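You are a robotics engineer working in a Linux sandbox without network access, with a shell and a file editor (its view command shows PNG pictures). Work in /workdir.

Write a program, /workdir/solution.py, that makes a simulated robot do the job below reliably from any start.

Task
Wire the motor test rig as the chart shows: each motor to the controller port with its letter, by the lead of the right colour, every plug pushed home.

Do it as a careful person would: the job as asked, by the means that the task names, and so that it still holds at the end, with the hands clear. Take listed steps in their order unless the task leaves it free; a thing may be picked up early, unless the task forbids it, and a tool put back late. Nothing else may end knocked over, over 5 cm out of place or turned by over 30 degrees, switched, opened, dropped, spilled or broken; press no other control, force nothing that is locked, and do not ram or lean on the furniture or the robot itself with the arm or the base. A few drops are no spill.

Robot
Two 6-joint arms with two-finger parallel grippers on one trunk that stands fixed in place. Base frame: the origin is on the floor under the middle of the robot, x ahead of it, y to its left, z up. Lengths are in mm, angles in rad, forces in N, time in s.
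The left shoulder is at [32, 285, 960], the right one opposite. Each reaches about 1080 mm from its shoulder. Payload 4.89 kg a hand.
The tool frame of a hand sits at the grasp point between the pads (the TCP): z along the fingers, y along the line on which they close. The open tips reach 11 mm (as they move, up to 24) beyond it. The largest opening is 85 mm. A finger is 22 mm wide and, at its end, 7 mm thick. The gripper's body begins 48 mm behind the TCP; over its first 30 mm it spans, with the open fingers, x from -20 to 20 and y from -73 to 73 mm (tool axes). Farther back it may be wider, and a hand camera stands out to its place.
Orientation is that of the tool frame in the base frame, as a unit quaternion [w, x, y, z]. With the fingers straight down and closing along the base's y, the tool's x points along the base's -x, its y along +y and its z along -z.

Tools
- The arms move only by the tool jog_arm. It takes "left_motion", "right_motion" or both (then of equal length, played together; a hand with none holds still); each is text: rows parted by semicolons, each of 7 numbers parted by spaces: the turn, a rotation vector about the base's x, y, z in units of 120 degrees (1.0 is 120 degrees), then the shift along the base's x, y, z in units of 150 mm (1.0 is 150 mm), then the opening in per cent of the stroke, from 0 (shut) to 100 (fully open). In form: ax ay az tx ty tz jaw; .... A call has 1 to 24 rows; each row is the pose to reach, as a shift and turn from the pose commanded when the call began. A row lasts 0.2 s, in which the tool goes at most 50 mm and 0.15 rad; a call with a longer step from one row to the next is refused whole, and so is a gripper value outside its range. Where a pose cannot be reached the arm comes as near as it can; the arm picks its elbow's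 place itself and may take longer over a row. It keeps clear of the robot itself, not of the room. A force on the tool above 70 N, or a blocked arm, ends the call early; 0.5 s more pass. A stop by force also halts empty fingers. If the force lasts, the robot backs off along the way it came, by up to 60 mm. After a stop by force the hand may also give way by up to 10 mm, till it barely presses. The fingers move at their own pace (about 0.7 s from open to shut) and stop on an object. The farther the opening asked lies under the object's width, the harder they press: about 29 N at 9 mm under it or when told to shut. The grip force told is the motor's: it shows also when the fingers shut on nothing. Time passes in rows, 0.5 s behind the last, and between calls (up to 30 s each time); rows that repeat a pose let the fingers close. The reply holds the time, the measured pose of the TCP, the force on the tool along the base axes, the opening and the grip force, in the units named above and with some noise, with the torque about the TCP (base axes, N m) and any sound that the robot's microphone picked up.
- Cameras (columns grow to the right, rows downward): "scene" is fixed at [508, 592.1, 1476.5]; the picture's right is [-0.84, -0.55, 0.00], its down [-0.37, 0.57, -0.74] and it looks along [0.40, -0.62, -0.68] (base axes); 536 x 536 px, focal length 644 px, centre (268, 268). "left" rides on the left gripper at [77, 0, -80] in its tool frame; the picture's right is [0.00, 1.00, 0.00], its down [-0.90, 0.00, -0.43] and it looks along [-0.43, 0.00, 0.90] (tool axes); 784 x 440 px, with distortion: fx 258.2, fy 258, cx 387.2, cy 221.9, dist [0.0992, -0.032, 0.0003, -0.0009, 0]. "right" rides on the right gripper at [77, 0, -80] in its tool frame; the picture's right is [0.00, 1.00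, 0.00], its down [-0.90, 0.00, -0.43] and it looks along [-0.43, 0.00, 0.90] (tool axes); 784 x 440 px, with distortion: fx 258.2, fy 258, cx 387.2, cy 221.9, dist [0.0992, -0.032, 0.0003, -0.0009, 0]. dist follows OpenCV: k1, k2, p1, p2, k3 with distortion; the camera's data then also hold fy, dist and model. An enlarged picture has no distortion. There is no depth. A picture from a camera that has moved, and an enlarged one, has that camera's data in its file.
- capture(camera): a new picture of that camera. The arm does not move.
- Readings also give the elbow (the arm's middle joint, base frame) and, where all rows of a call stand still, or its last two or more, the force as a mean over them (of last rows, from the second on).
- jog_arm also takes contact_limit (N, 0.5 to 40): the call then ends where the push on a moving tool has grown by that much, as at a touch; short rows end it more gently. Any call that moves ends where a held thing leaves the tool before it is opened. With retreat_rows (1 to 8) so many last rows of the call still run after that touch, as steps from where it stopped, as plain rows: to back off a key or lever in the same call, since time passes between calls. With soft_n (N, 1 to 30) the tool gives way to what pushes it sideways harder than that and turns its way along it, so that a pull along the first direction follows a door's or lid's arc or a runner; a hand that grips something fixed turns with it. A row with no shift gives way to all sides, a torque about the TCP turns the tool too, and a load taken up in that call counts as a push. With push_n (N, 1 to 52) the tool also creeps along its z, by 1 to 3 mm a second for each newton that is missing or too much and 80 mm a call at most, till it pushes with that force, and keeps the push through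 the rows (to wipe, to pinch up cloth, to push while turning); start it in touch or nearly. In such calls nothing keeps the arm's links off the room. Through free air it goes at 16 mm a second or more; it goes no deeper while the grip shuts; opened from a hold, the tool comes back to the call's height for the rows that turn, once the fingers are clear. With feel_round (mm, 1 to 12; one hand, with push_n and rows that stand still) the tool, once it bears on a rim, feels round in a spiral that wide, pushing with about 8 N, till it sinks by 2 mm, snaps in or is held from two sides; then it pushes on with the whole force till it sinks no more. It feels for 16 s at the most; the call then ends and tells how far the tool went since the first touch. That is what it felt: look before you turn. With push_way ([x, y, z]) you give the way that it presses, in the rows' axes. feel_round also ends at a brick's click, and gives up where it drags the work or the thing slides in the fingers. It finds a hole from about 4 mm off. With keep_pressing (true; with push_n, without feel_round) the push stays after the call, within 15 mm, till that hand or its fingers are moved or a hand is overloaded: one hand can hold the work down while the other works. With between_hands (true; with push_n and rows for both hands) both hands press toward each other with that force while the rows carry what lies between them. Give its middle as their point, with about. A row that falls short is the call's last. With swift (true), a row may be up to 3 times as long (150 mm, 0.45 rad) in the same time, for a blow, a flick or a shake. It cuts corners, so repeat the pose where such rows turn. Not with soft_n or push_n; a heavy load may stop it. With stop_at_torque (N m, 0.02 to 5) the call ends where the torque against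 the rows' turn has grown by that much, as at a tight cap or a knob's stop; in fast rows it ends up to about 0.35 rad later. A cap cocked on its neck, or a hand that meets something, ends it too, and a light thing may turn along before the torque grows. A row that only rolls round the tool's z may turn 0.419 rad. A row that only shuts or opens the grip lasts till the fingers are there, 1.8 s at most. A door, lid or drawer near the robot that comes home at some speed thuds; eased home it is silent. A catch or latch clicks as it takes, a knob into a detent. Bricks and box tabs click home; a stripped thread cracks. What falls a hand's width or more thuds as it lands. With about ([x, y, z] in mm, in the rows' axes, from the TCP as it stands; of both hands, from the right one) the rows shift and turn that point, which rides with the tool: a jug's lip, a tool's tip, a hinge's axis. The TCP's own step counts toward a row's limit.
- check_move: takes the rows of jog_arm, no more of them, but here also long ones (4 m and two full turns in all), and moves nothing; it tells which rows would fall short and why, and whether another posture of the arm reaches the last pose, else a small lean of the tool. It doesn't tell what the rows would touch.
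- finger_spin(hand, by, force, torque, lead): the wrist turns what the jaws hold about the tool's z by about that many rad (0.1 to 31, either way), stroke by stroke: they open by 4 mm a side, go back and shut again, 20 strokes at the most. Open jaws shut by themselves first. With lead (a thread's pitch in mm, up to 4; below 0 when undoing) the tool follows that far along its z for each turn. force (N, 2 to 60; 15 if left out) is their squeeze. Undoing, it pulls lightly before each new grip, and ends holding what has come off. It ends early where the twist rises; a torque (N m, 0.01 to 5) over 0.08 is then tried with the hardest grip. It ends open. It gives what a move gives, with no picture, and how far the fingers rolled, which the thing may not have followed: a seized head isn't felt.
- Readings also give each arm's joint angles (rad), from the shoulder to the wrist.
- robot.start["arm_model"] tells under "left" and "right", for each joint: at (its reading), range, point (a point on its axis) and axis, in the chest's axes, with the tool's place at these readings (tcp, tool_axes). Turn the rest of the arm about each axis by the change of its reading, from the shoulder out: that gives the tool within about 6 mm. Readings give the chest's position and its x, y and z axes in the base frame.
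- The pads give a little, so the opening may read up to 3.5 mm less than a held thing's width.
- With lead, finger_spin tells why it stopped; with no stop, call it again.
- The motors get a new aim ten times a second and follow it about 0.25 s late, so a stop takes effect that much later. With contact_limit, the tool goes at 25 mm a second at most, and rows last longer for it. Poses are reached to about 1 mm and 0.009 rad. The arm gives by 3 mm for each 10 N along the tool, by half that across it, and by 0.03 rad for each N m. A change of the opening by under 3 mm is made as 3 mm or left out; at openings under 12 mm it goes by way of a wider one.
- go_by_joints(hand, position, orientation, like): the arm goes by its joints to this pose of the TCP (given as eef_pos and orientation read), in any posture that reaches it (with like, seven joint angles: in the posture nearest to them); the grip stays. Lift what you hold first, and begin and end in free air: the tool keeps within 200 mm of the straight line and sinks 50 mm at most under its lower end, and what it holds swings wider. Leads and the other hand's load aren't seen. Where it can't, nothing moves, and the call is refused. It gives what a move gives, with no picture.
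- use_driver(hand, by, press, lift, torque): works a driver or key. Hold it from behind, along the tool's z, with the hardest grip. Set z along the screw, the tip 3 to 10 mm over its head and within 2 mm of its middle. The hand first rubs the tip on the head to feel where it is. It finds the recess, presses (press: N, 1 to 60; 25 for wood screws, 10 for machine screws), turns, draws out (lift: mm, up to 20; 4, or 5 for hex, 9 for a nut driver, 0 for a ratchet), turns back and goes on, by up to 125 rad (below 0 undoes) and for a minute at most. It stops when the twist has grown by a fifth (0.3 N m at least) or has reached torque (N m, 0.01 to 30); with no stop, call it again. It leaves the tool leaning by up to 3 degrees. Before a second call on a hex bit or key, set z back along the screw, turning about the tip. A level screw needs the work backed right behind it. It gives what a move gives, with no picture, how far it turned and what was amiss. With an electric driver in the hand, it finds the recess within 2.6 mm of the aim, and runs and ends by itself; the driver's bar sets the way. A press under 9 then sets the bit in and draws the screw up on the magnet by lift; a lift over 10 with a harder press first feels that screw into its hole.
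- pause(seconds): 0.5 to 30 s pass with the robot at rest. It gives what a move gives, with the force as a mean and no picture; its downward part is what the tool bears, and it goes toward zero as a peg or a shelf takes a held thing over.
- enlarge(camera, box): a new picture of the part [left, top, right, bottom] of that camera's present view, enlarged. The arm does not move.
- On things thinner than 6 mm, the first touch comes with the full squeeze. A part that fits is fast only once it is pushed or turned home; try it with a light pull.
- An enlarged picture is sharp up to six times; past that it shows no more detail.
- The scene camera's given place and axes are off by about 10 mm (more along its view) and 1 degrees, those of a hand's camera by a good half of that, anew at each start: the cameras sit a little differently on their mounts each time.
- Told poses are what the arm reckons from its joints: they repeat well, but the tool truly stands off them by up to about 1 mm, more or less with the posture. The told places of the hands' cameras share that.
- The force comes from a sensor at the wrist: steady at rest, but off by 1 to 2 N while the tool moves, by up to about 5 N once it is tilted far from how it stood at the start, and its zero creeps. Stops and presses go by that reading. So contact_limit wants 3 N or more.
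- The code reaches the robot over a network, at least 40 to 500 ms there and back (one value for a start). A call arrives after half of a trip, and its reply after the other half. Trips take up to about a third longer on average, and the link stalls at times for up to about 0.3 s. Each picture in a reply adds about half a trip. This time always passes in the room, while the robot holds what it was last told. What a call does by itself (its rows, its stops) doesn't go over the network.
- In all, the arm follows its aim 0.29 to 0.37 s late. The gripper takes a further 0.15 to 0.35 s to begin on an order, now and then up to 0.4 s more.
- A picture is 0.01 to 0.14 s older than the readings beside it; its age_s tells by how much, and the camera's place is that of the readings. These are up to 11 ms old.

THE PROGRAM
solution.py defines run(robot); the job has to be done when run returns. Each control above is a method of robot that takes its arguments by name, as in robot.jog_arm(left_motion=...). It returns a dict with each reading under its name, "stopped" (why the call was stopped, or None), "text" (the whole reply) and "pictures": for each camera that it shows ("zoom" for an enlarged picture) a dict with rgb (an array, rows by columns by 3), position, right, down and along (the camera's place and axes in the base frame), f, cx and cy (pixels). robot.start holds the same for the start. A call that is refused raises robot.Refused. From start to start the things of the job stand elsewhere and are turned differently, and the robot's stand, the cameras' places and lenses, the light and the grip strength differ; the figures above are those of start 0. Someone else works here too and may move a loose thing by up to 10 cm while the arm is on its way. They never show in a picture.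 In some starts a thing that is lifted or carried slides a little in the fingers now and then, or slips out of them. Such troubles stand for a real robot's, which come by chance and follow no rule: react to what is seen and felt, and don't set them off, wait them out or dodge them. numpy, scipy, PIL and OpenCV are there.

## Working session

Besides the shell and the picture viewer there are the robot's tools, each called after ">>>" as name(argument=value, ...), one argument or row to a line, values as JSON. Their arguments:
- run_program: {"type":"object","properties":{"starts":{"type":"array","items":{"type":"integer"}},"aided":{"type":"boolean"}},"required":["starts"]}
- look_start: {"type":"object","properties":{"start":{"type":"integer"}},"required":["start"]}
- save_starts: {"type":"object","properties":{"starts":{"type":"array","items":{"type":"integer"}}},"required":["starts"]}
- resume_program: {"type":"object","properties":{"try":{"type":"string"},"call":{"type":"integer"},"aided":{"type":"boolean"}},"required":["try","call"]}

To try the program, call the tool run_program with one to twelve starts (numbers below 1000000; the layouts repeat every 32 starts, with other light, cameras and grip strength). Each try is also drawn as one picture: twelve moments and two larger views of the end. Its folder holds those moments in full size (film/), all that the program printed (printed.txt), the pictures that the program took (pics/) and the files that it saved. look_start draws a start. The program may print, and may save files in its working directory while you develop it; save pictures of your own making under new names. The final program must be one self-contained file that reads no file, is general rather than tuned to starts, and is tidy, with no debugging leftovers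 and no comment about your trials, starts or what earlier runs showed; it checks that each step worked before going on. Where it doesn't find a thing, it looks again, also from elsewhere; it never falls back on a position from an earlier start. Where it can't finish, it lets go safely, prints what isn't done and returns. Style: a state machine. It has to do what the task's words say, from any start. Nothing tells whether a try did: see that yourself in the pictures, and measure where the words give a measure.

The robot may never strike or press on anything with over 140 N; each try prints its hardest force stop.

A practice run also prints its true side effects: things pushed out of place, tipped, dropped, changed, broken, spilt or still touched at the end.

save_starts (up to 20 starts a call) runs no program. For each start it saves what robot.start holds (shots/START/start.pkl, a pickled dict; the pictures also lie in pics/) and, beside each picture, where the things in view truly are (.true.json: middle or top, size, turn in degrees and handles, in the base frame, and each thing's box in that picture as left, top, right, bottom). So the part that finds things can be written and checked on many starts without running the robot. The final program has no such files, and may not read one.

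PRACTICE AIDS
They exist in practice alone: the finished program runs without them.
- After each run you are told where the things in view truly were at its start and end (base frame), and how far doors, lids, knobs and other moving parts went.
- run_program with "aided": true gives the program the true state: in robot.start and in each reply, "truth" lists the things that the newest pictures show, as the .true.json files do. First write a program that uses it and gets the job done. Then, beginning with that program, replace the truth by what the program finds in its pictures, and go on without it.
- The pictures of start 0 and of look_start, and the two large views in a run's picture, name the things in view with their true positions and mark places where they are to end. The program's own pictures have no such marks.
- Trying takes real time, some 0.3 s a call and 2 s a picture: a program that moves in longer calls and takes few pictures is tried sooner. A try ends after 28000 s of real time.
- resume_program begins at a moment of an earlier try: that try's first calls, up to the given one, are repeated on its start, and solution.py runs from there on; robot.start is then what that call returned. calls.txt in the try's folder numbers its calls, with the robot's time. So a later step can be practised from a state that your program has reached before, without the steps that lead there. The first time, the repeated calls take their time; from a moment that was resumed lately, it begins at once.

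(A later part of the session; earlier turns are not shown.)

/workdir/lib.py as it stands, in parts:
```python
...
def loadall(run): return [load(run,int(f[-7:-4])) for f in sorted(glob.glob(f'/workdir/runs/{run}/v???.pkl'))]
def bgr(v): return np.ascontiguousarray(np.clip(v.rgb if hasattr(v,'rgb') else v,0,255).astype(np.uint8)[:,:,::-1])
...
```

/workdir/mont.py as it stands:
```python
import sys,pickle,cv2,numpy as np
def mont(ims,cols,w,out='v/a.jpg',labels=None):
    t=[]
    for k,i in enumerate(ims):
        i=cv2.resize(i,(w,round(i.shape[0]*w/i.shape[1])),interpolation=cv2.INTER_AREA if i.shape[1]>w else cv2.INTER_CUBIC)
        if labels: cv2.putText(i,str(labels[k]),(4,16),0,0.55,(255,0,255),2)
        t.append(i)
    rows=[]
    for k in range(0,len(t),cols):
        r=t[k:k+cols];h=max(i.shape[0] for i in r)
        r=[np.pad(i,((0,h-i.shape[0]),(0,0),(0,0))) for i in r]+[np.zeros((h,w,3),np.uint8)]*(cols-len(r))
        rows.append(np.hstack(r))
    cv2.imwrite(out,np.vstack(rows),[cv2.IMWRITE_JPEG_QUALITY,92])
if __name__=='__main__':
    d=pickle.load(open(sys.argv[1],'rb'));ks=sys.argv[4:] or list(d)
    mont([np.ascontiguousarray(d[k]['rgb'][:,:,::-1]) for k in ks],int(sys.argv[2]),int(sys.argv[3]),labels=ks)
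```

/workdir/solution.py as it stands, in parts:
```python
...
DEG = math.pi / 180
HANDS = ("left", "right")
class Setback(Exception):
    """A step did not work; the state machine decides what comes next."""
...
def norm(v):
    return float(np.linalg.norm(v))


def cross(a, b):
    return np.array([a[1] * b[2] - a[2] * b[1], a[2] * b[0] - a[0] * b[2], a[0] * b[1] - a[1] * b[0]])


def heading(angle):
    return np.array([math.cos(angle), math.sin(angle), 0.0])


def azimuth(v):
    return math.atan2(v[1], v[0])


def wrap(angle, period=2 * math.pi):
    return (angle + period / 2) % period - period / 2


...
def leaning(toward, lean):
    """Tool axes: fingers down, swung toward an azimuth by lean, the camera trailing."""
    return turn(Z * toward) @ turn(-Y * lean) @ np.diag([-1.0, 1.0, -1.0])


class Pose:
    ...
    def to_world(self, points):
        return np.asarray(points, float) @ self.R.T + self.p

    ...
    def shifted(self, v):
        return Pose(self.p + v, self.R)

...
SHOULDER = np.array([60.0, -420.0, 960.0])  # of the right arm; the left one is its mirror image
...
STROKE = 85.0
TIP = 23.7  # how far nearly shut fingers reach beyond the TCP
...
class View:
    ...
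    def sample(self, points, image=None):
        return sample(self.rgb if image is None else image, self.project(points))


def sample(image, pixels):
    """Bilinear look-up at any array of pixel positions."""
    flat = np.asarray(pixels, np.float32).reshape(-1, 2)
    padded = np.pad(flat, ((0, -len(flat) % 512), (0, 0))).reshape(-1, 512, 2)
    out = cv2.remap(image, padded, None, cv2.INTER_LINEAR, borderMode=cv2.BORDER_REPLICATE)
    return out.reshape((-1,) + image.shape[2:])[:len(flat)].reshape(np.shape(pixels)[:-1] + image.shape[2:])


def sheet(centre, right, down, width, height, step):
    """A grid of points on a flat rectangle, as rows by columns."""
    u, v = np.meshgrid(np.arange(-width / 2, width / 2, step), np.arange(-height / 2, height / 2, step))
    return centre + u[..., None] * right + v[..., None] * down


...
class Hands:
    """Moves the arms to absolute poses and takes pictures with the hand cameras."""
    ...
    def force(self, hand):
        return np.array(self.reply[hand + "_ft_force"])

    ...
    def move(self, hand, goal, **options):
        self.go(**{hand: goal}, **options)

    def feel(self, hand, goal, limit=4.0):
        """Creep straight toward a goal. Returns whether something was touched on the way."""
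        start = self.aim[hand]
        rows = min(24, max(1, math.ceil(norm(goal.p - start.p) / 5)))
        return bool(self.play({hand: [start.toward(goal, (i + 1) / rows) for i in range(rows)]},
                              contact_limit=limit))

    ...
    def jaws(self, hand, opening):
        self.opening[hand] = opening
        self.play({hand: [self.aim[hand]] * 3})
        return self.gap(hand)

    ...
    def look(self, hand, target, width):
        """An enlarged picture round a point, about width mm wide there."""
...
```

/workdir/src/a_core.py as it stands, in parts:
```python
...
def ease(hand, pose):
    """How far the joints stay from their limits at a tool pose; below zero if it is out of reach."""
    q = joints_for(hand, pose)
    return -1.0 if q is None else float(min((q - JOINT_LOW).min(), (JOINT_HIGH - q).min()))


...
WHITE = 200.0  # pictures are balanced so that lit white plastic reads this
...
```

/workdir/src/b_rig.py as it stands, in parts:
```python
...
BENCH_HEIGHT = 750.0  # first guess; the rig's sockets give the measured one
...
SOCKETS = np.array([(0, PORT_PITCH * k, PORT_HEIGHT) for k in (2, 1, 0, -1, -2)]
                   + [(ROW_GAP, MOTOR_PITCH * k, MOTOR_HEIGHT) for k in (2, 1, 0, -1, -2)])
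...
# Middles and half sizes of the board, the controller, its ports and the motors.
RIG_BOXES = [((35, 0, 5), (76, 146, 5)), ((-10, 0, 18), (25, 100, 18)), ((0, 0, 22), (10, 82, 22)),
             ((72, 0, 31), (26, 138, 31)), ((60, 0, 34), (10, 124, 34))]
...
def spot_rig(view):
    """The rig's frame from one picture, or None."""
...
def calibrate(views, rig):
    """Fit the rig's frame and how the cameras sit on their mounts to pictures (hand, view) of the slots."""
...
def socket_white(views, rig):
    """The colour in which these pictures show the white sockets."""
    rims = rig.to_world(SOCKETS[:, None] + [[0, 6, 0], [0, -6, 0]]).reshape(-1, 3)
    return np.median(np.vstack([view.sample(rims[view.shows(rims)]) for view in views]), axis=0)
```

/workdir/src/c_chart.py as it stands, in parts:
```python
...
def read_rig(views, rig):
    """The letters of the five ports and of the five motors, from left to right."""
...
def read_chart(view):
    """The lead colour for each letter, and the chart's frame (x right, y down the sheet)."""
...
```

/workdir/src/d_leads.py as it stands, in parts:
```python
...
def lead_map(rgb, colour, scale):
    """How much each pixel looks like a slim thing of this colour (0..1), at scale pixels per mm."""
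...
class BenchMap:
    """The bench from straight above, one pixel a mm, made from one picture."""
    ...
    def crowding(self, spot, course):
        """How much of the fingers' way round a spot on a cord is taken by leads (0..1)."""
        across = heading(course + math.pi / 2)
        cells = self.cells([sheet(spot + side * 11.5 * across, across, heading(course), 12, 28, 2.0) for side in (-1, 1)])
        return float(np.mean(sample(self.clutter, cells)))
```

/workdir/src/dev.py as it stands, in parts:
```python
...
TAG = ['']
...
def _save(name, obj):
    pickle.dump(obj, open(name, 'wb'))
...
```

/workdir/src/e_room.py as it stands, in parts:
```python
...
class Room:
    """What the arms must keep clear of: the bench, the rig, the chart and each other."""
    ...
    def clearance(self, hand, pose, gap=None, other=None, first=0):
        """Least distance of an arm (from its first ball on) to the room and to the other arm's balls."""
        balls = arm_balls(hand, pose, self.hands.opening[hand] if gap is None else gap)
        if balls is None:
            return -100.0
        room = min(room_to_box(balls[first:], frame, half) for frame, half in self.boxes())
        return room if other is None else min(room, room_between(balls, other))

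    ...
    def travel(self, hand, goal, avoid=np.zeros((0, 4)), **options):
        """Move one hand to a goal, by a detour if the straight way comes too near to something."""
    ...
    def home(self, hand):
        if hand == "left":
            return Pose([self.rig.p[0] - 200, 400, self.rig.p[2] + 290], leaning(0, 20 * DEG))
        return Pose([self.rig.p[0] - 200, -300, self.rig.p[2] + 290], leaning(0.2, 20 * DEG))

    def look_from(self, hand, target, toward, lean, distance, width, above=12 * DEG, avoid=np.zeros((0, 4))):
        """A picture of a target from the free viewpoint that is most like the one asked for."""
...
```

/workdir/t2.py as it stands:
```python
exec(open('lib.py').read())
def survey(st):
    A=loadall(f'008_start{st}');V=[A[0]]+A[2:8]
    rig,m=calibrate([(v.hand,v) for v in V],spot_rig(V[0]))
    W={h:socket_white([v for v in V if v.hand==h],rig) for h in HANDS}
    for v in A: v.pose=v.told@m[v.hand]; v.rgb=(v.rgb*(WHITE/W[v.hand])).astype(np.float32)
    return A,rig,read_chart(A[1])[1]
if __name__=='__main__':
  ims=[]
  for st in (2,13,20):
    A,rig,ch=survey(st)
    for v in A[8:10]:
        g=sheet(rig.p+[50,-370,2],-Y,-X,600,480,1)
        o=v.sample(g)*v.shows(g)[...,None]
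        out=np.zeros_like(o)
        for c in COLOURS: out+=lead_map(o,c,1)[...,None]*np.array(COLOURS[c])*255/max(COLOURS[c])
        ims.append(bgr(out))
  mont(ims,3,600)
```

View /workdir/v/a.jpg

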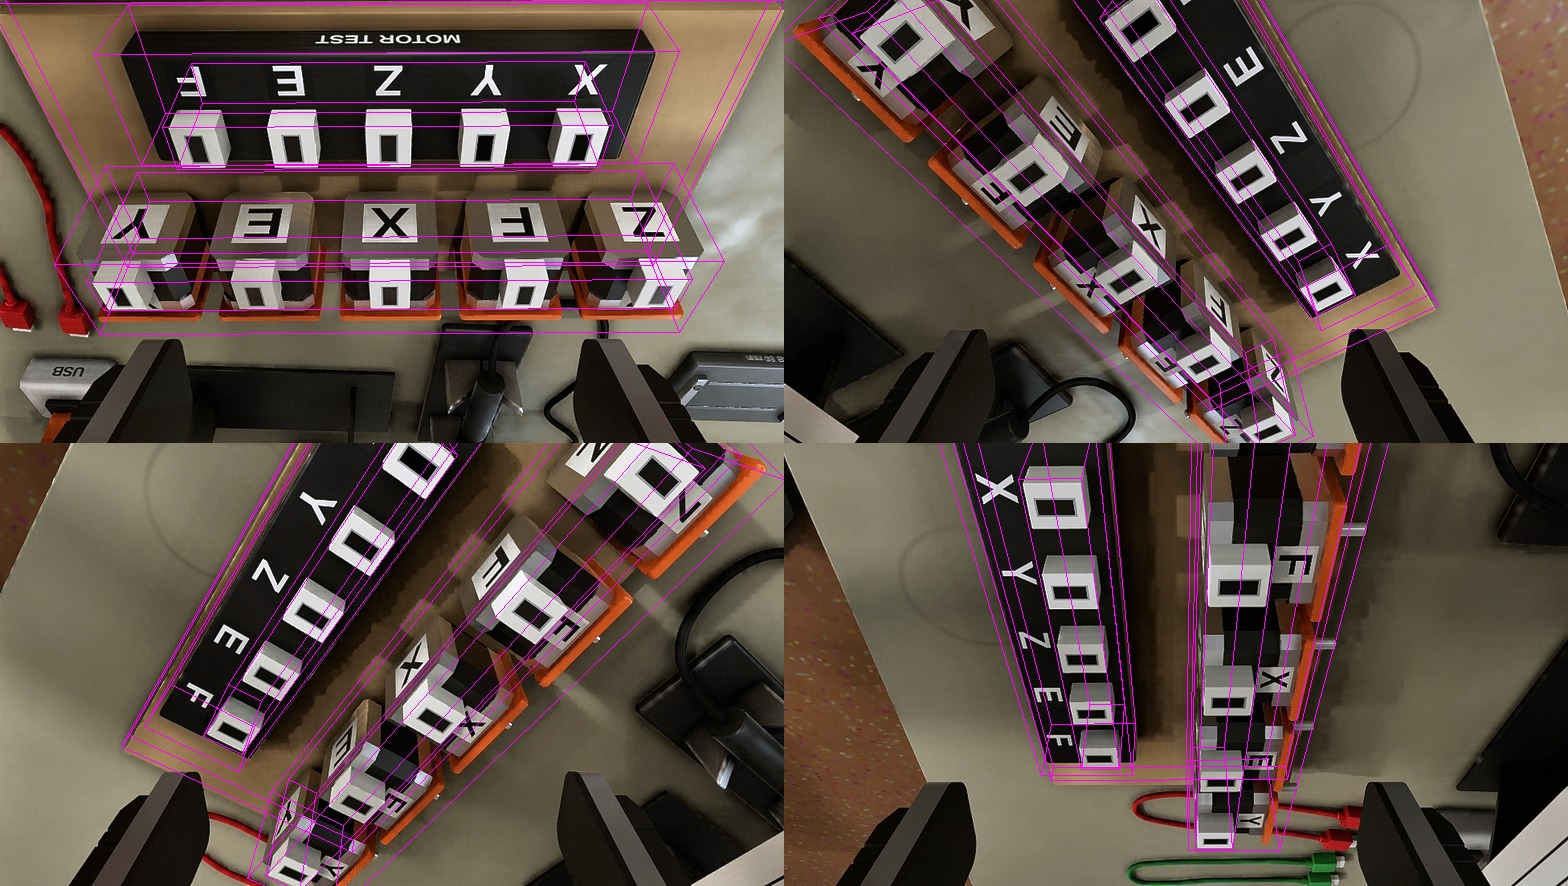

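```bash
cd /workdir && sed -i 's/((-10, 0, 18), (25, 100, 18))/((-10, 0, 17), (25, 100, 17))/' src/b_rig.py && cat > src/h_job.py <<'EOF'


# ---------------------------------------------------------------- the job

CORD_OPENING = 15.0


class Job:
    """The state machine. Each state is a method that returns the next one."""

    def __init__(self, robot):
        self.hands = Hands(robot)
        self.room = None
        self.wiring = {}    # colour: (index of its port, index of its motor) in SOCKETS
        self.seen_at = {}   # colour: where that lead last lay
        self.todo = []
        self.colour = None

    @property
    def rig(self):
        return self.room.rig

    @property
    def yaw(self):
        return azimuth(self.rig.R[:, 0])

    # ------------------------------------------------------------ survey

    def find_rig(self):
        hands = self.hands
        for x, y, z, lean in ((620, 250, 1030, 20), (540, 250, 1080, 16), (660, 330, 1080, 24), (640, 130, 1080, 20),
                              (560, 470, 1080, 20)):
            hands.move("left", Pose([x, y, z], leaning(0, lean * DEG)), rest=2)
            view = hands.look("left", np.array([x + 170, y, BENCH_HEIGHT + 50]), 640)
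            rig = spot_rig(view)
            if rig is not None:
                self.room = Room(hands, rig)
                return self.measure_rig
        raise Setback("could not find the rig")

    def measure_rig(self):
        hands, room = self.hands, self.room
        middle = self.rig.to_world([30, 0, 56])
        views = [("left", room.look_from("left", middle, self.yaw + toward * DEG, lean * DEG, distance, 330, 0))
                 for toward, lean, distance in ((0, 20, 240), (55, 5, 220), (-55, 5, 220), (-90, 20, 230), (0, 35, 300))]
        room.travel("left", room.home("left").shifted(100 * Y))
        views += [("right", room.look_from("right", middle, toward * DEG, lean * DEG, distance, 340, 5 * DEG))
                  for toward, lean, distance in ((55, 22, 330), (20, 25, 380))]
        room.travel("right", room.home("right"))
        room.rig, hands.mount = calibrate(views, self.rig)
        for hand in HANDS:
            hands.white[hand] = hands.white[hand] / WHITE * socket_white([v for h, v in views if h == hand], self.rig)
        self.letters = read_rig([view for _, view in views], self.rig)
        return self.study_chart

    def study_chart(self):
        for toward, lean, distance, aside in ((0, 62, 470, -70), (-10, 50, 560, -70), (10, 62, 560, 60), (-20, 62, 560, -200)):
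            view = self.room.look_from("left", self.rig.p + [260, aside, 180], toward * DEG, lean * DEG, distance, 760, 12 * DEG)
            try:
                colours, self.room.chart = read_chart(view)
            except Setback:
                continue
            ports, motors = self.letters
            self.wiring = {c: (ports.index(letter), 5 + motors.index(letter)) for letter, c in colours.items()}
            self.todo = sorted(self.wiring, key=lambda c: -self.wiring[c][1])
            self.room.travel("left", self.room.home("left"))
            return self.choose_lead
        raise Setback("could not read the chart")

    # ------------------------------------------------------------ off the bench

    def bench_map(self, centre, distance):
        centre = np.r_[centre[:2], self.rig.p[2]]
        toward = 0.6 * azimuth(centre - SHOULDER)
        view = self.room.look_from("right", centre, toward, 4 * DEG, distance, 1.8 * distance, 14 * DEG)
        return BenchMap(view, centre, self.rig)

    def find_lead(self, colour):
        """A bench map that shows the lead well, and the lead in it."""
        places = [(self.seen_at[colour], 330)] if colour in self.seen_at else []
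        places += [(self.rig.p + [x, y, 0], 440) for x, y in ((60, -290), (60, -480), (150, -400), (-30, -330),
                                                             (60, -700), (-40, -60), (150, -100))]
        for centre, distance in places:
            for _ in range(3):
                bench = self.bench_map(centre, distance)
                leads = {c: bench.lead(c) for c in self.todo}
                self.seen_at.update({c: lead.spots.mean(0) for c, lead in leads.items() if lead})
                lead = leads[colour]
                if lead is None:
                    break
                if lead.score > 130 or norm((self.seen_at[colour] - centre)[:2]) < 35:
                    return bench, leads
                centre, distance = self.seen_at[colour], 330
        raise Setback(f"could not find the {colour} lead")

    def choose_lead(self):
        """Take the next lead in the order of the motors, unless another one lies across it."""
        self.hands.opening["right"] = STROKE
        colour, passed = self.todo[0], []
        while True:
            self.bench, leads = self.find_lead(colour)
            passed.append(colour)
            above = [c for c in self.todo if c in leads[colour].under and c not in passed]
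            if not above:
                self.colour, self.lead = colour, leads[colour]
                return self.pick_cord
            colour = above[0]

    def cord_grip(self, spot, course, lean):
        """The tool pose with the fingers' lowest corners on the bench beside a cord."""
        R = leaning(course, lean)
        return Pose(np.r_[spot[:2], self.rig.p[2]] - R @ [11 * np.sign(lean), 0, TIP]
                    - 3 * np.sign(lean) * heading(course), R)

    def plan_pick(self, bench, lead, near=None):
        options = []
        for spot, course, straight, length in list(zip(*lead[:4]))[::3]:
            if spot[0] > bench.edge + 18 and length > 18 and (near is None or norm(spot - near) < 14):
                cost = (900 * bench.crowding(spot, course) + 120 * (1 - straight) + max(0, length - 70)
                        + max(0, length - 110) + 2 * max(0, 40 - length) + 12 * abs(wrap(course - 0.3)))
                options += [(cost + 2.2 * abs(lean), spot, course, lean) for lean in (0, 10, 20, 30, 38, -10, -20, -30)]
        for cost, spot, course, lean in sorted(options, key=lambda o: o[0]):
            pose = self.cord_grip(spot, course, lean * DEG)
            if min(ease("right", pose), ease("right", pose.shifted(45 * Z))) > 0.05:
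                if self.room.clearance("right", pose.shifted(4 * Z), CORD_OPENING) > 2.5:
                    return spot, pose
        raise Setback(f"there is no place to take the {self.colour} lead")

    def pick_cord(self):
        hands, room = self.hands, self.room
        spot, pose = self.plan_pick(self.bench, self.lead)
        hands.opening["right"] = CORD_OPENING
        room.travel("right", pose.shifted(45 * Z), rest=2)
        view = hands.look("right", spot, 160)
        across = pose.R[:, 1]
        strip = lead_map(view.sample(sheet(spot, across, cross(Z, across), 80, 80, 1.0)), self.colour, 1.0)
        profile = strip[35:46, 32:49].mean(0)
        if profile.max() < 0.35:
            raise Setback(f"the {self.colour} lead is no longer where it was")
        weights = profile ** 2 * (np.abs(np.arange(17) - profile.argmax()) < 4)
        pose = pose.shifted(across * (weights @ np.arange(-8, 9) / weights.sum()))
        hands.move("right", pose.shifted(11 * Z), speed=90.0)
        if not hands.feel("right", pose.shifted(-8 * Z)):
            raise Setback("the fingers did not meet the bench")
        height = hands.aim["right"].p[2] - pose.p[2]
        print("touch", height, weights @ np.arange(-8, 9) / weights.sum(), "lean", math.acos(-pose.R[2, 2]) / DEG, hands.force("right"))
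        hands.move("right", hands.aim["right"].shifted(0.7 * Z))
        gap = hands.jaws("right", 0.0)
        print("gap", gap, hands.force("right"))
        hands.move("right", hands.aim["right"].shifted(45 * Z), speed=90.0)
        if not 1.2 < hands.gap("right") < 5.5:
            raise Setback(f"the fingers missed the {self.colour} cord")
        return self.lift_lead

    def lift_lead(self):
        room, rig = self.room, self.rig
        poses = (Pose([rig.p[0] + 50, y, rig.p[2] + 370], leaning(0, lean * DEG))
                 for lean in (25, 35, 45) for y in (-50, -90, -130))
        pose = next(p for p in poses if ease("right", p) > 0.15)
        room.travel("right", pose, speed=120.0)
        return None
EOF
cat > src/probe2.py <<'EOF'

def run(robot):
    job = Job(robot)
    hands = job.hands
    s = job.find_rig
    while s != job.choose_lead:
        s = s()
    room = job.room
    print(job.rig.p, job.yaw / DEG, job.wiring, hands.white, hands.reply['clock'])
    _save('rig.pkl', dict(rig=(job.rig.p, job.rig.R), mount={h: (m.p, m.R) for h, m in hands.mount.items()}))
    while job.todo:
        try:
            s = job.choose_lead
            while s: s = s()
            TAG[0] = job.colour
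            print(job.colour, hands.reply['clock'], hands.gap('right'))
            top = hands.aim['right']
            guess = top.p + [-25, 0, -235]
            for toward, lean, d in ((-10, 25, 300), (-65, 25, 300), (-110, 30, 300)):
                room.look_from('left', guess + 20 * Z, toward * DEG, lean * DEG, d, 420, 10 * DEG)
            room.look_from('left', guess + 110 * Z, -80 * DEG, 65 * DEG, 330, 600, 10 * DEG)
            t = robot.capture(camera='left').get('truth')
            if t: print([(x['centre'] - top.p, x.get('yaw'), x.get('tilt')) for x in (t['things'] if isinstance(t, dict) else t) if x['name'] == job.colour + ' plug'])
            room.travel('left', room.home('left'))
            room.travel('right', Pose([job.rig.p[0] + 40, job.rig.p[1] - 650, job.rig.p[2] + 90], leaning(0, 10 * DEG)), speed=150.)
            hands.jaws('right', 40.)
            TAG[0] = ''
        except Setback as e:
            print('setback', e)
            hands.jaws('right', 40.)
        job.todo.remove(job.colour if job.colour in job.todo else job.todo[0])
    print('real', time.time() - _T0)
EOF
cat > mk.sh <<'EOF'
#!/bin/sh
cd /workdir; cat src/[a-h]_*.py src/dev.py "$@" > solution.py; python3 -m py_compile solution.py
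EOF
chmod +x mk.sh; ./mk.sh src/probe2.py; cat > t3.py <<'EOF'
exec(open('t2.py').read().split("if __name__")[0])
class H: opening={'left':85.,'right':85.}
for st in (2,13,20):
    A,rig,ch=survey(st)
    j=Job.__new__(Job);j.room=Room(H(),rig);j.room.chart=ch
    v=A[9];B=BenchMap(v,v.r['target'],rig);print(B.edge)
    for c in COLOURS:
        L=B.lead(c);j.colour=c;t=time.time()
        s,p=j.plan_pick(B,L);i=np.linalg.norm(L.spots-s,axis=1).argmin()
        print(st,c,s,L.from_plug[i],round(L.courses[i]/DEG),round(math.acos(-p.R[2,2])/DEG),B.crowding(s,L.courses[i]),round(time.time()-t,2))
EOF
python3 t3.py
```

```text
571.5341206560231
2 red [793.53  57.62 749.9 ] 22.0 15 0 0.0 0.03
2 green [621.53 -91.38 749.9 ] 67.0 17 0 0.0 0.01
2 blue [814.53 -24.38 749.9 ] 43.0 -2 0 0.0 0.01
2 yellow [804.53 -99.38 749.9 ] 100.0 4 0 0.0222923643887043 0.01
2 white [ 743.53 -247.38  749.9 ] 45.0 3 0 0.0 0.01
722.1038876528434
13 red [889.1  168.83 749.94] 119.0 9 30 0.0 0.03
13 green [934.1   33.83 749.94] 80.0 7 20 0.0 0.03
13 blue [820.1  -65.17 749.94] 53.0 1 0 0.0 0.01
13 yellow [937.1  -79.17 749.94] 67.0 14 10 0.0 0.01
13 white [ 856.1  -107.17  749.94] 70.0 -11 0 0.0 0.01
723.0402721053383
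20 red [783.04  49.41 750.53] 69.0 -25 0 0.0 0.01
20 green [921.04 -19.59 750.53] 57.0 35 10 0.0 0.01
20 blue [925.04 -48.59 750.53] 42.0 -11 10 0.0 0.01
20 yellow [ 990.04 -153.59  750.53] 62.0 -28 20 0.0 0.02
20 white [ 947.04 -251.59  750.53] 46.0 8 0 0.0 0.01
```

>>> run_program(
  starts=[13,2],
  aided=true,
)

```text
start 13: the program ran to its end; ended at 287 s after 131 calls; force stops 0; side effects: none; picture: runs/009_start13/film.png
truly, at the start (base frame, mm): red lead middle [933.0, 142.0, 752.0]; red plug middle [1026.0, 148.0, 755.0], turned -6.0 degrees; red plug middle [1022.0, 114.0, 755.0], turned 8.0 degrees; green lead middle [932.0, 48.0, 752.0]; green plug middle [1021.0, 78.0, 755.0], turned 1.0 degrees; green plug middle [1026.0, 44.0, 755.0], turned 14.0 degrees; blue lead middle [798.0, -48.0, 752.0]; blue plug middle [890.0, -35.0, 755.0], turned -6.0 degrees; blue plug middle [889.0, -69.0, 755.0], turned 4.0 degrees; yellow lead middle [943.0, -106.0, 753.0]; yellow plug middle [1024.0, -61.0, 755.0], turned -162.0 degrees; yellow plug middle [1034.0, -93.0, 755.0], turned 167.0 degrees; white lead middle [848.0, -126.0, 752.0]; white plug middle [942.0, -122.0, 755.0], turned -11.0 degrees; white plug middle [937.0, -155.0, 755.0], turned 1.0 degrees; motor test rig middle [878.0, 337.0, 783.0], turned -86.0 degrees
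truly, at the end (base frame, mm): red lead middle [845.0, -260.0, 763.0]; red plug middle [869.0, -154.0, 755.0], turned -35.0 degrees; red plug middle [952.0, -259.0, 785.0], turned -163.0 degrees; green lead middle [855.0, -312.0, 764.0]; green plug middle [861.0, -204.0, 757.0], turned 0.0 degrees; green plug middle [957.0, -286.0, 786.0], turned -64.0 degrees; blue lead middle [857.0, -274.0, 772.0]; blue plug middle [889.0, -161.0, 771.0], turned 160.0 degrees; blue plug middle [961.0, -312.0, 809.0], turned -12.0 degrees; yellow lead middle [852.0, -275.0, 767.0]; yellow plug middle [961.0, -310.0, 785.0], turned -162.0 degrees; yellow plug middle [887.0, -162.0, 756.0], turned 59.0 degrees; white lead middle [860.0, -255.0, 771.0]; white plug middle [962.0, -315.0, 798.0], turned 165.0 degrees; white plug middle [900.0, -140.0, 759.0], turned 105.0 degrees; laptop lid middle [1052.0, -432.0, 776.0], turned to -0.0 degrees (shut 0.0, open 115.0)
truly, parts that move: laptop lid turns from 0 (shut) to 115 (open) degrees: -0 at the start, -0 to -0 on the way, -0 at the end
[842.12 335.33 748.04] 4.222090892324897 {'red': (0, 7), 'green': (1, 9), 'blue': (2, 5), 'yellow': (3, 8), 'white': (4, 6)} {'left': array([199.89, 196.84, 172.46]), 'right': array([175.29, 164.78, 142.78])} 47.1
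touch 2.9229734847115196 -2.3168104572806394 lean 19.999999999999993 [-1.7 -0.5  1.8]
gap 2.9 [-1.9 -0.8  1.8]
green 69.3 2.9
[(array([ -16.12,   -1.  , -214.04]), -88.0, 11), (array([ 79.88,   2.  , -65.04]), -88.0, 53)]
touch 3.0058364731943357 -1.030766770166673 lean 10.000000000000012 [-0.3 -0.5  1.5]
gap 2.9 [ 0.1 -1.1  1.2]
yellow 116.4 2.9
[(array([ 84.88,  -5.  , -54.04]), 86.0, 63), (array([  -7.12,    2.  , -234.04]), 90.0, 7)]
touch 3.0077790848583845 -1.4889539493693995 lean 38.00000000000001 [-1.7  0.   4.9]
gap 2.6 [-1.7 -0.4  5.1]
red 165.3 2.6
[(array([ -10.12,    1.  , -212.04]), -92.0, 11), (array([ 80.88,  -3.  , -69.04]), -94.0, 52)]
touch 2.755910173919915 -1.2494962595478096 lean 0.0 [ 0.6 -0.4  1.5]
gap 2.9 [ 0.3 -0.4  1.1]
white 212.6 2.9
[(array([72.88, -2.  , -3.04]), 92.0, 102), (array([  -9.12,    1.  , -245.04]), 90.0, 12)]
touch 2.8559101739199377 -0.4796955927305188 lean 0.0 [-0.1 -0.2  1.4]
gap 3.2 [-0.1 -0.2  0.5]
blue 260.1 3.2
[(array([   2.88,   -1.  , -226.04]), -89.0, 12), (array([88.88,  1.  , -9.04]), -91.0, 90)]
real 498.050931930542

start 2: the program ran to its end; ended at 239 s after 133 calls; force stops 0; side effects: none; picture: runs/009_start2/film.png
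truly, at the start (base frame, mm): red lead middle [747.0, 29.0, 752.0]; red plug middle [832.0, 65.0, 755.0], turned 14.0 degrees; red plug middle [840.0, 32.0, 755.0], turned 27.0 degrees; green lead middle [609.0, -76.0, 752.0]; green plug middle [691.0, -30.0, 755.0], turned 8.0 degrees; green plug middle [702.0, -62.0, 755.0], turned -16.0 degrees; blue lead middle [782.0, -42.0, 752.0]; blue plug middle [874.0, -27.0, 755.0], turned -5.0 degrees; blue plug middle [873.0, -61.0, 755.0], turned -26.0 degrees; yellow lead middle [841.0, -80.0, 752.0]; yellow plug middle [937.0, -77.0, 755.0], turned -26.0 degrees; yellow plug middle [920.0, -107.0, 755.0], turned -84.0 degrees; white lead middle [712.0, -229.0, 752.0]; white plug middle [804.0, -212.0, 755.0], turned -7.0 degrees; white plug middle [804.0, -246.0, 755.0], turned 6.0 degrees; motor test rig middle [706.0, 215.0, 783.0], turned -91.0 degrees
truly, at the end (base frame, mm): red lead middle [685.0, -388.0, 766.0]; red plug middle [725.0, -281.0, 764.0], turned -40.0 degrees; red plug middle [790.0, -428.0, 797.0], turned -5.0 degrees; green lead middle [684.0, -412.0, 762.0]; green plug middle [712.0, -302.0, 757.0], turned 0.0 degrees; green plug middle [791.0, -425.0, 785.0], turned 7.0 degrees; blue lead middle [685.0, -398.0, 770.0]; blue plug middle [704.0, -278.0, 761.0], turned -38.0 degrees; blue plug middle [792.0, -440.0, 809.0], turned 21.0 degrees; yellow lead middle [723.0, -391.0, 765.0]; yellow plug middle [758.0, -282.0, 757.0], turned -32.0 degrees; yellow plug middle [820.0, -419.0, 785.0], turned 163.0 degrees; white lead middle [688.0, -367.0, 763.0]; white plug middle [795.0, -388.0, 787.0], turned -175.0 degrees; white plug middle [722.0, -259.0, 756.0], turned -121.0 degrees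; laptop lid middle [902.0, -532.0, 776.0], turned to -0.0 degrees (shut 0.0, open 115.0)
truly, parts that move: laptop lid turns from 0 (shut) to 115 (open) degrees: -0 at the start, -0 to -0 on the way, -0 at the end
[669.16 216.66 748.53] -1.1669788486300428 {'red': (0, 7), 'green': (1, 9), 'blue': (2, 5), 'yellow': (3, 8), 'white': (4, 6)} {'left': array([169.1 , 173.33, 166.34]), 'right': array([194.56, 195.61, 187.04])} 37.6
touch 2.4652210466633733 0.36404413892160187 lean 0.0 [0.1 0.4 0.8]
gap 2.7 [0.1 1.1 0.3]
green 57.2 2.7
[(array([  -5.16,   -2.  , -231.53]), -90.0, 12), (array([ 86.84,   2.  , -15.53]), -90.0, 87)]
touch 2.265221046663328 0.17414709454199603 lean 0.0 [0.3 0.  0.9]
gap 2.7 [ 0.8  0.4 -0.4]
yellow 97.1 2.7
[(array([  39.84,    2.  , -211.53]), -92.0, 36), (array([115.84,  -2.  , -58.53]), -95.0, 71)]
touch 2.4652210466633733 -0.010114104440445222 lean 0.0 [ 0.4 -0.1  0.5]
gap 3.1 [ 0.4 -0.2  0. ]
red 136.9 3.1
[(array([   5.84,   -2.  , -231.53]), -89.0, 12), (array([ 87.84,   1.  , -10.53]), -91.0, 89)]
touch 2.4652210466633733 -0.8834016514334687 lean 0.0 [0.1 0.4 0.7]
gap 2.7 [0.3 0.3 0.2]
white 176.4 2.7
[(array([ 91.84,  -3.  , -16.53]), 90.0, 83), (array([   1.84,    0.  , -230.53]), 89.0, 11)]
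touch 2.3652210466633505 0.26478960336300644 lean 0.0 [0.1 0.  0.4]
gap 2.7 [ 0.6 -0.2  0.3]
blue 216.5 2.7
[(array([   6.84,   -3.  , -226.53]), -88.0, 12), (array([ 91.84,   2.  , -11.53]), -90.0, 88)]
real 467.8956849575043
```

```bash
cd /workdir && cat > t5.py <<'EOF'
exec(open('lib.py').read())
A=[v for v in loadall('009_start13') if v.r['note'] in('green','white','yellow')]+[v for v in loadall('009_start2') if v.r['note']=='white']
mont([bgr(v) for v in A],4,480,labels=[v.n for v in A])
EOF
python3 t5.py; grep -c . runs/009_start13/moves.txt; sed -n 20,45p runs/009_start13/moves.txt | cut -c1-220
```

```text
87
69.3 rt76 go<move<travel<lift_lead right 14 [ 892.1  -50.  1118. ] [ 891.9  -50.1 1117.2] F [-0.9 -0.3  1. ] gap 2.9   
73.0 rt85 go<move<travel<look_from left 13 [ 729.6  -25.7 1058.6] [ 729.1  -26.1 1058.4] F [-0.5  1.2  0.3] gap 85.1   
77.1 rt95 go<move<travel<look_from left 11 [ 817.8   55.7 1076.5] [ 817.3   56.  1075.9] F [-0.2  0.3  0.9] gap 85.1   
80.2 rt102 go<move<travel<look_from left 6 [ 857.8   57.  1082.4] [ 857.    56.8 1081.8] F [-0.5  0.5  0.2] gap 85.1   
83.7 rt110 go<move<travel<look_from left 8 [ 828.8  167.1 1083.3] [ 828.1  167.6 1083. ] F [0.6 0.1 1.3] gap 85.1   
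89.3 rt124 go<move<travel<run left 14 [ 642.1  400.  1038. ] [ 641.7  400.4 1038.1] F [-0.7  0.1 -0.1] gap 85.1   
93.2 rt133 go<move<travel<run right 14 [ 882.1 -314.7  838. ] [ 881.8 -314.9  837.7] F [0.1 0.2 0.4] gap 2.9   
95.5 rt138 jaws<run<<module><_run_code right 3 [ 882.1 -314.7  838. ] [ 881.9 -314.6  837.9] F [0.4 0.1 0.5] gap 39.7   
98.6 rt142 go<move<travel<look_from right 9 [ 899.1 -115.5  988.3] [ 898.8 -115.1  988. ] F [-1.1 -0.5  0.8] gap 85.1   
102.6 rt146 go<move<travel<pick_cord right 8 [940.7 -79.4 818.3] [940.9 -79.7 817.7] F [-0.7 -0.6  1.1] gap 14.4   
105.1 rt150 go<move<pick_cord<run right 3 [941.  -80.4 784.3] [940.9 -80.2 783.8] F [-0.7 -1.1  1.3] gap 14.4   
106.9 rt151 feel<pick_cord<run<<module> right 4 [941.  -80.4 765.3] [940.8 -80.2 776.3] F [-0.3 -0.5  1.5] gap 14.4 {'contact_limit': 4.0} stopped in row 4 (right hand): the force on the tool changed by as much as was as
108.3 rt152 go<move<pick_cord<run right 1 [940.8 -80.2 777. ] [940.9 -80.1 776.3] F [-0.2 -0.1  1.1] gap 14.4   
110.4 rt157 jaws<pick_cord<run<<module> right 3 [940.8 -80.2 777. ] [940.6 -80.1 777.3] F [ 0.1 -1.1  1.2] gap 2.9   
112.4 rt163 go<move<pick_cord<run right 4 [940.8 -80.2 822. ] [940.9 -80.  821.5] F [-0.9 -0.2  0.7] gap 2.9   
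116.4 rt171 go<move<travel<lift_lead right 14 [ 892.1  -50.  1118. ] [ 892.   -50.2 1117.4] F [-1.5 -0.3  1.4] gap 2.9   
120.1 rt179 go<move<travel<look_from left 13 [ 729.6  -25.7 1058.6] [ 729.3  -26.  1058.9] F [0.4 0.9 0.1] gap 85.1   
124.3 rt188 go<move<travel<look_from left 11 [ 817.8   55.7 1076.5] [ 816.8   56.3 1076.7] F [ 0.  -0.3  1.2] gap 85.1   
127.4 rt195 go<move<travel<look_from left 6 [ 857.8   57.  1082.4] [ 857.    57.3 1082.3] F [0.  0.3 0.3] gap 85.1   
130.9 rt203 go<move<travel<look_from left 8 [ 828.8  167.1 1083.3] [ 827.6  167.8 1083.4] F [1.4 0.6 1.2] gap 85.1   
136.4 rt216 go<move<travel<run left 14 [ 642.1  400.  1038. ] [ 641.3  400.7 1038.2] F [-0.5  0.1 -0.1] gap 85.1   
140.4 rt226 go<move<travel<run right 14 [ 882.1 -314.7  838. ] [ 882.1 -315.2  837.8] F [-0.1  0.4  1.3] gap 2.9   
142.7 rt233 jaws<run<<module><_run_code right 3 [ 882.1 -314.7  838. ] [ 882.  -314.9  837.9] F [-0.2  0.1  1.5] gap 40.0   
146.7 rt236 go<move<travel<look_from right 14 [831.4 109.5 968.1] [831.5 109.6 967.6] F [-1.1 -0.7  1.1] gap 85.1   
150.7 rt240 go<move<travel<pick_cord right 8 [923.9 123.5 818.5] [923.4 123.1 817.8] F [-1.4 -1.4  4.1] gap 14.7   
153.4 rt243 go<move<pick_cord<run right 3 [923.9 122.  784.5] [923.8 122.  784.3] F [-1.4 -0.6  3.9] gap 14.7   
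```

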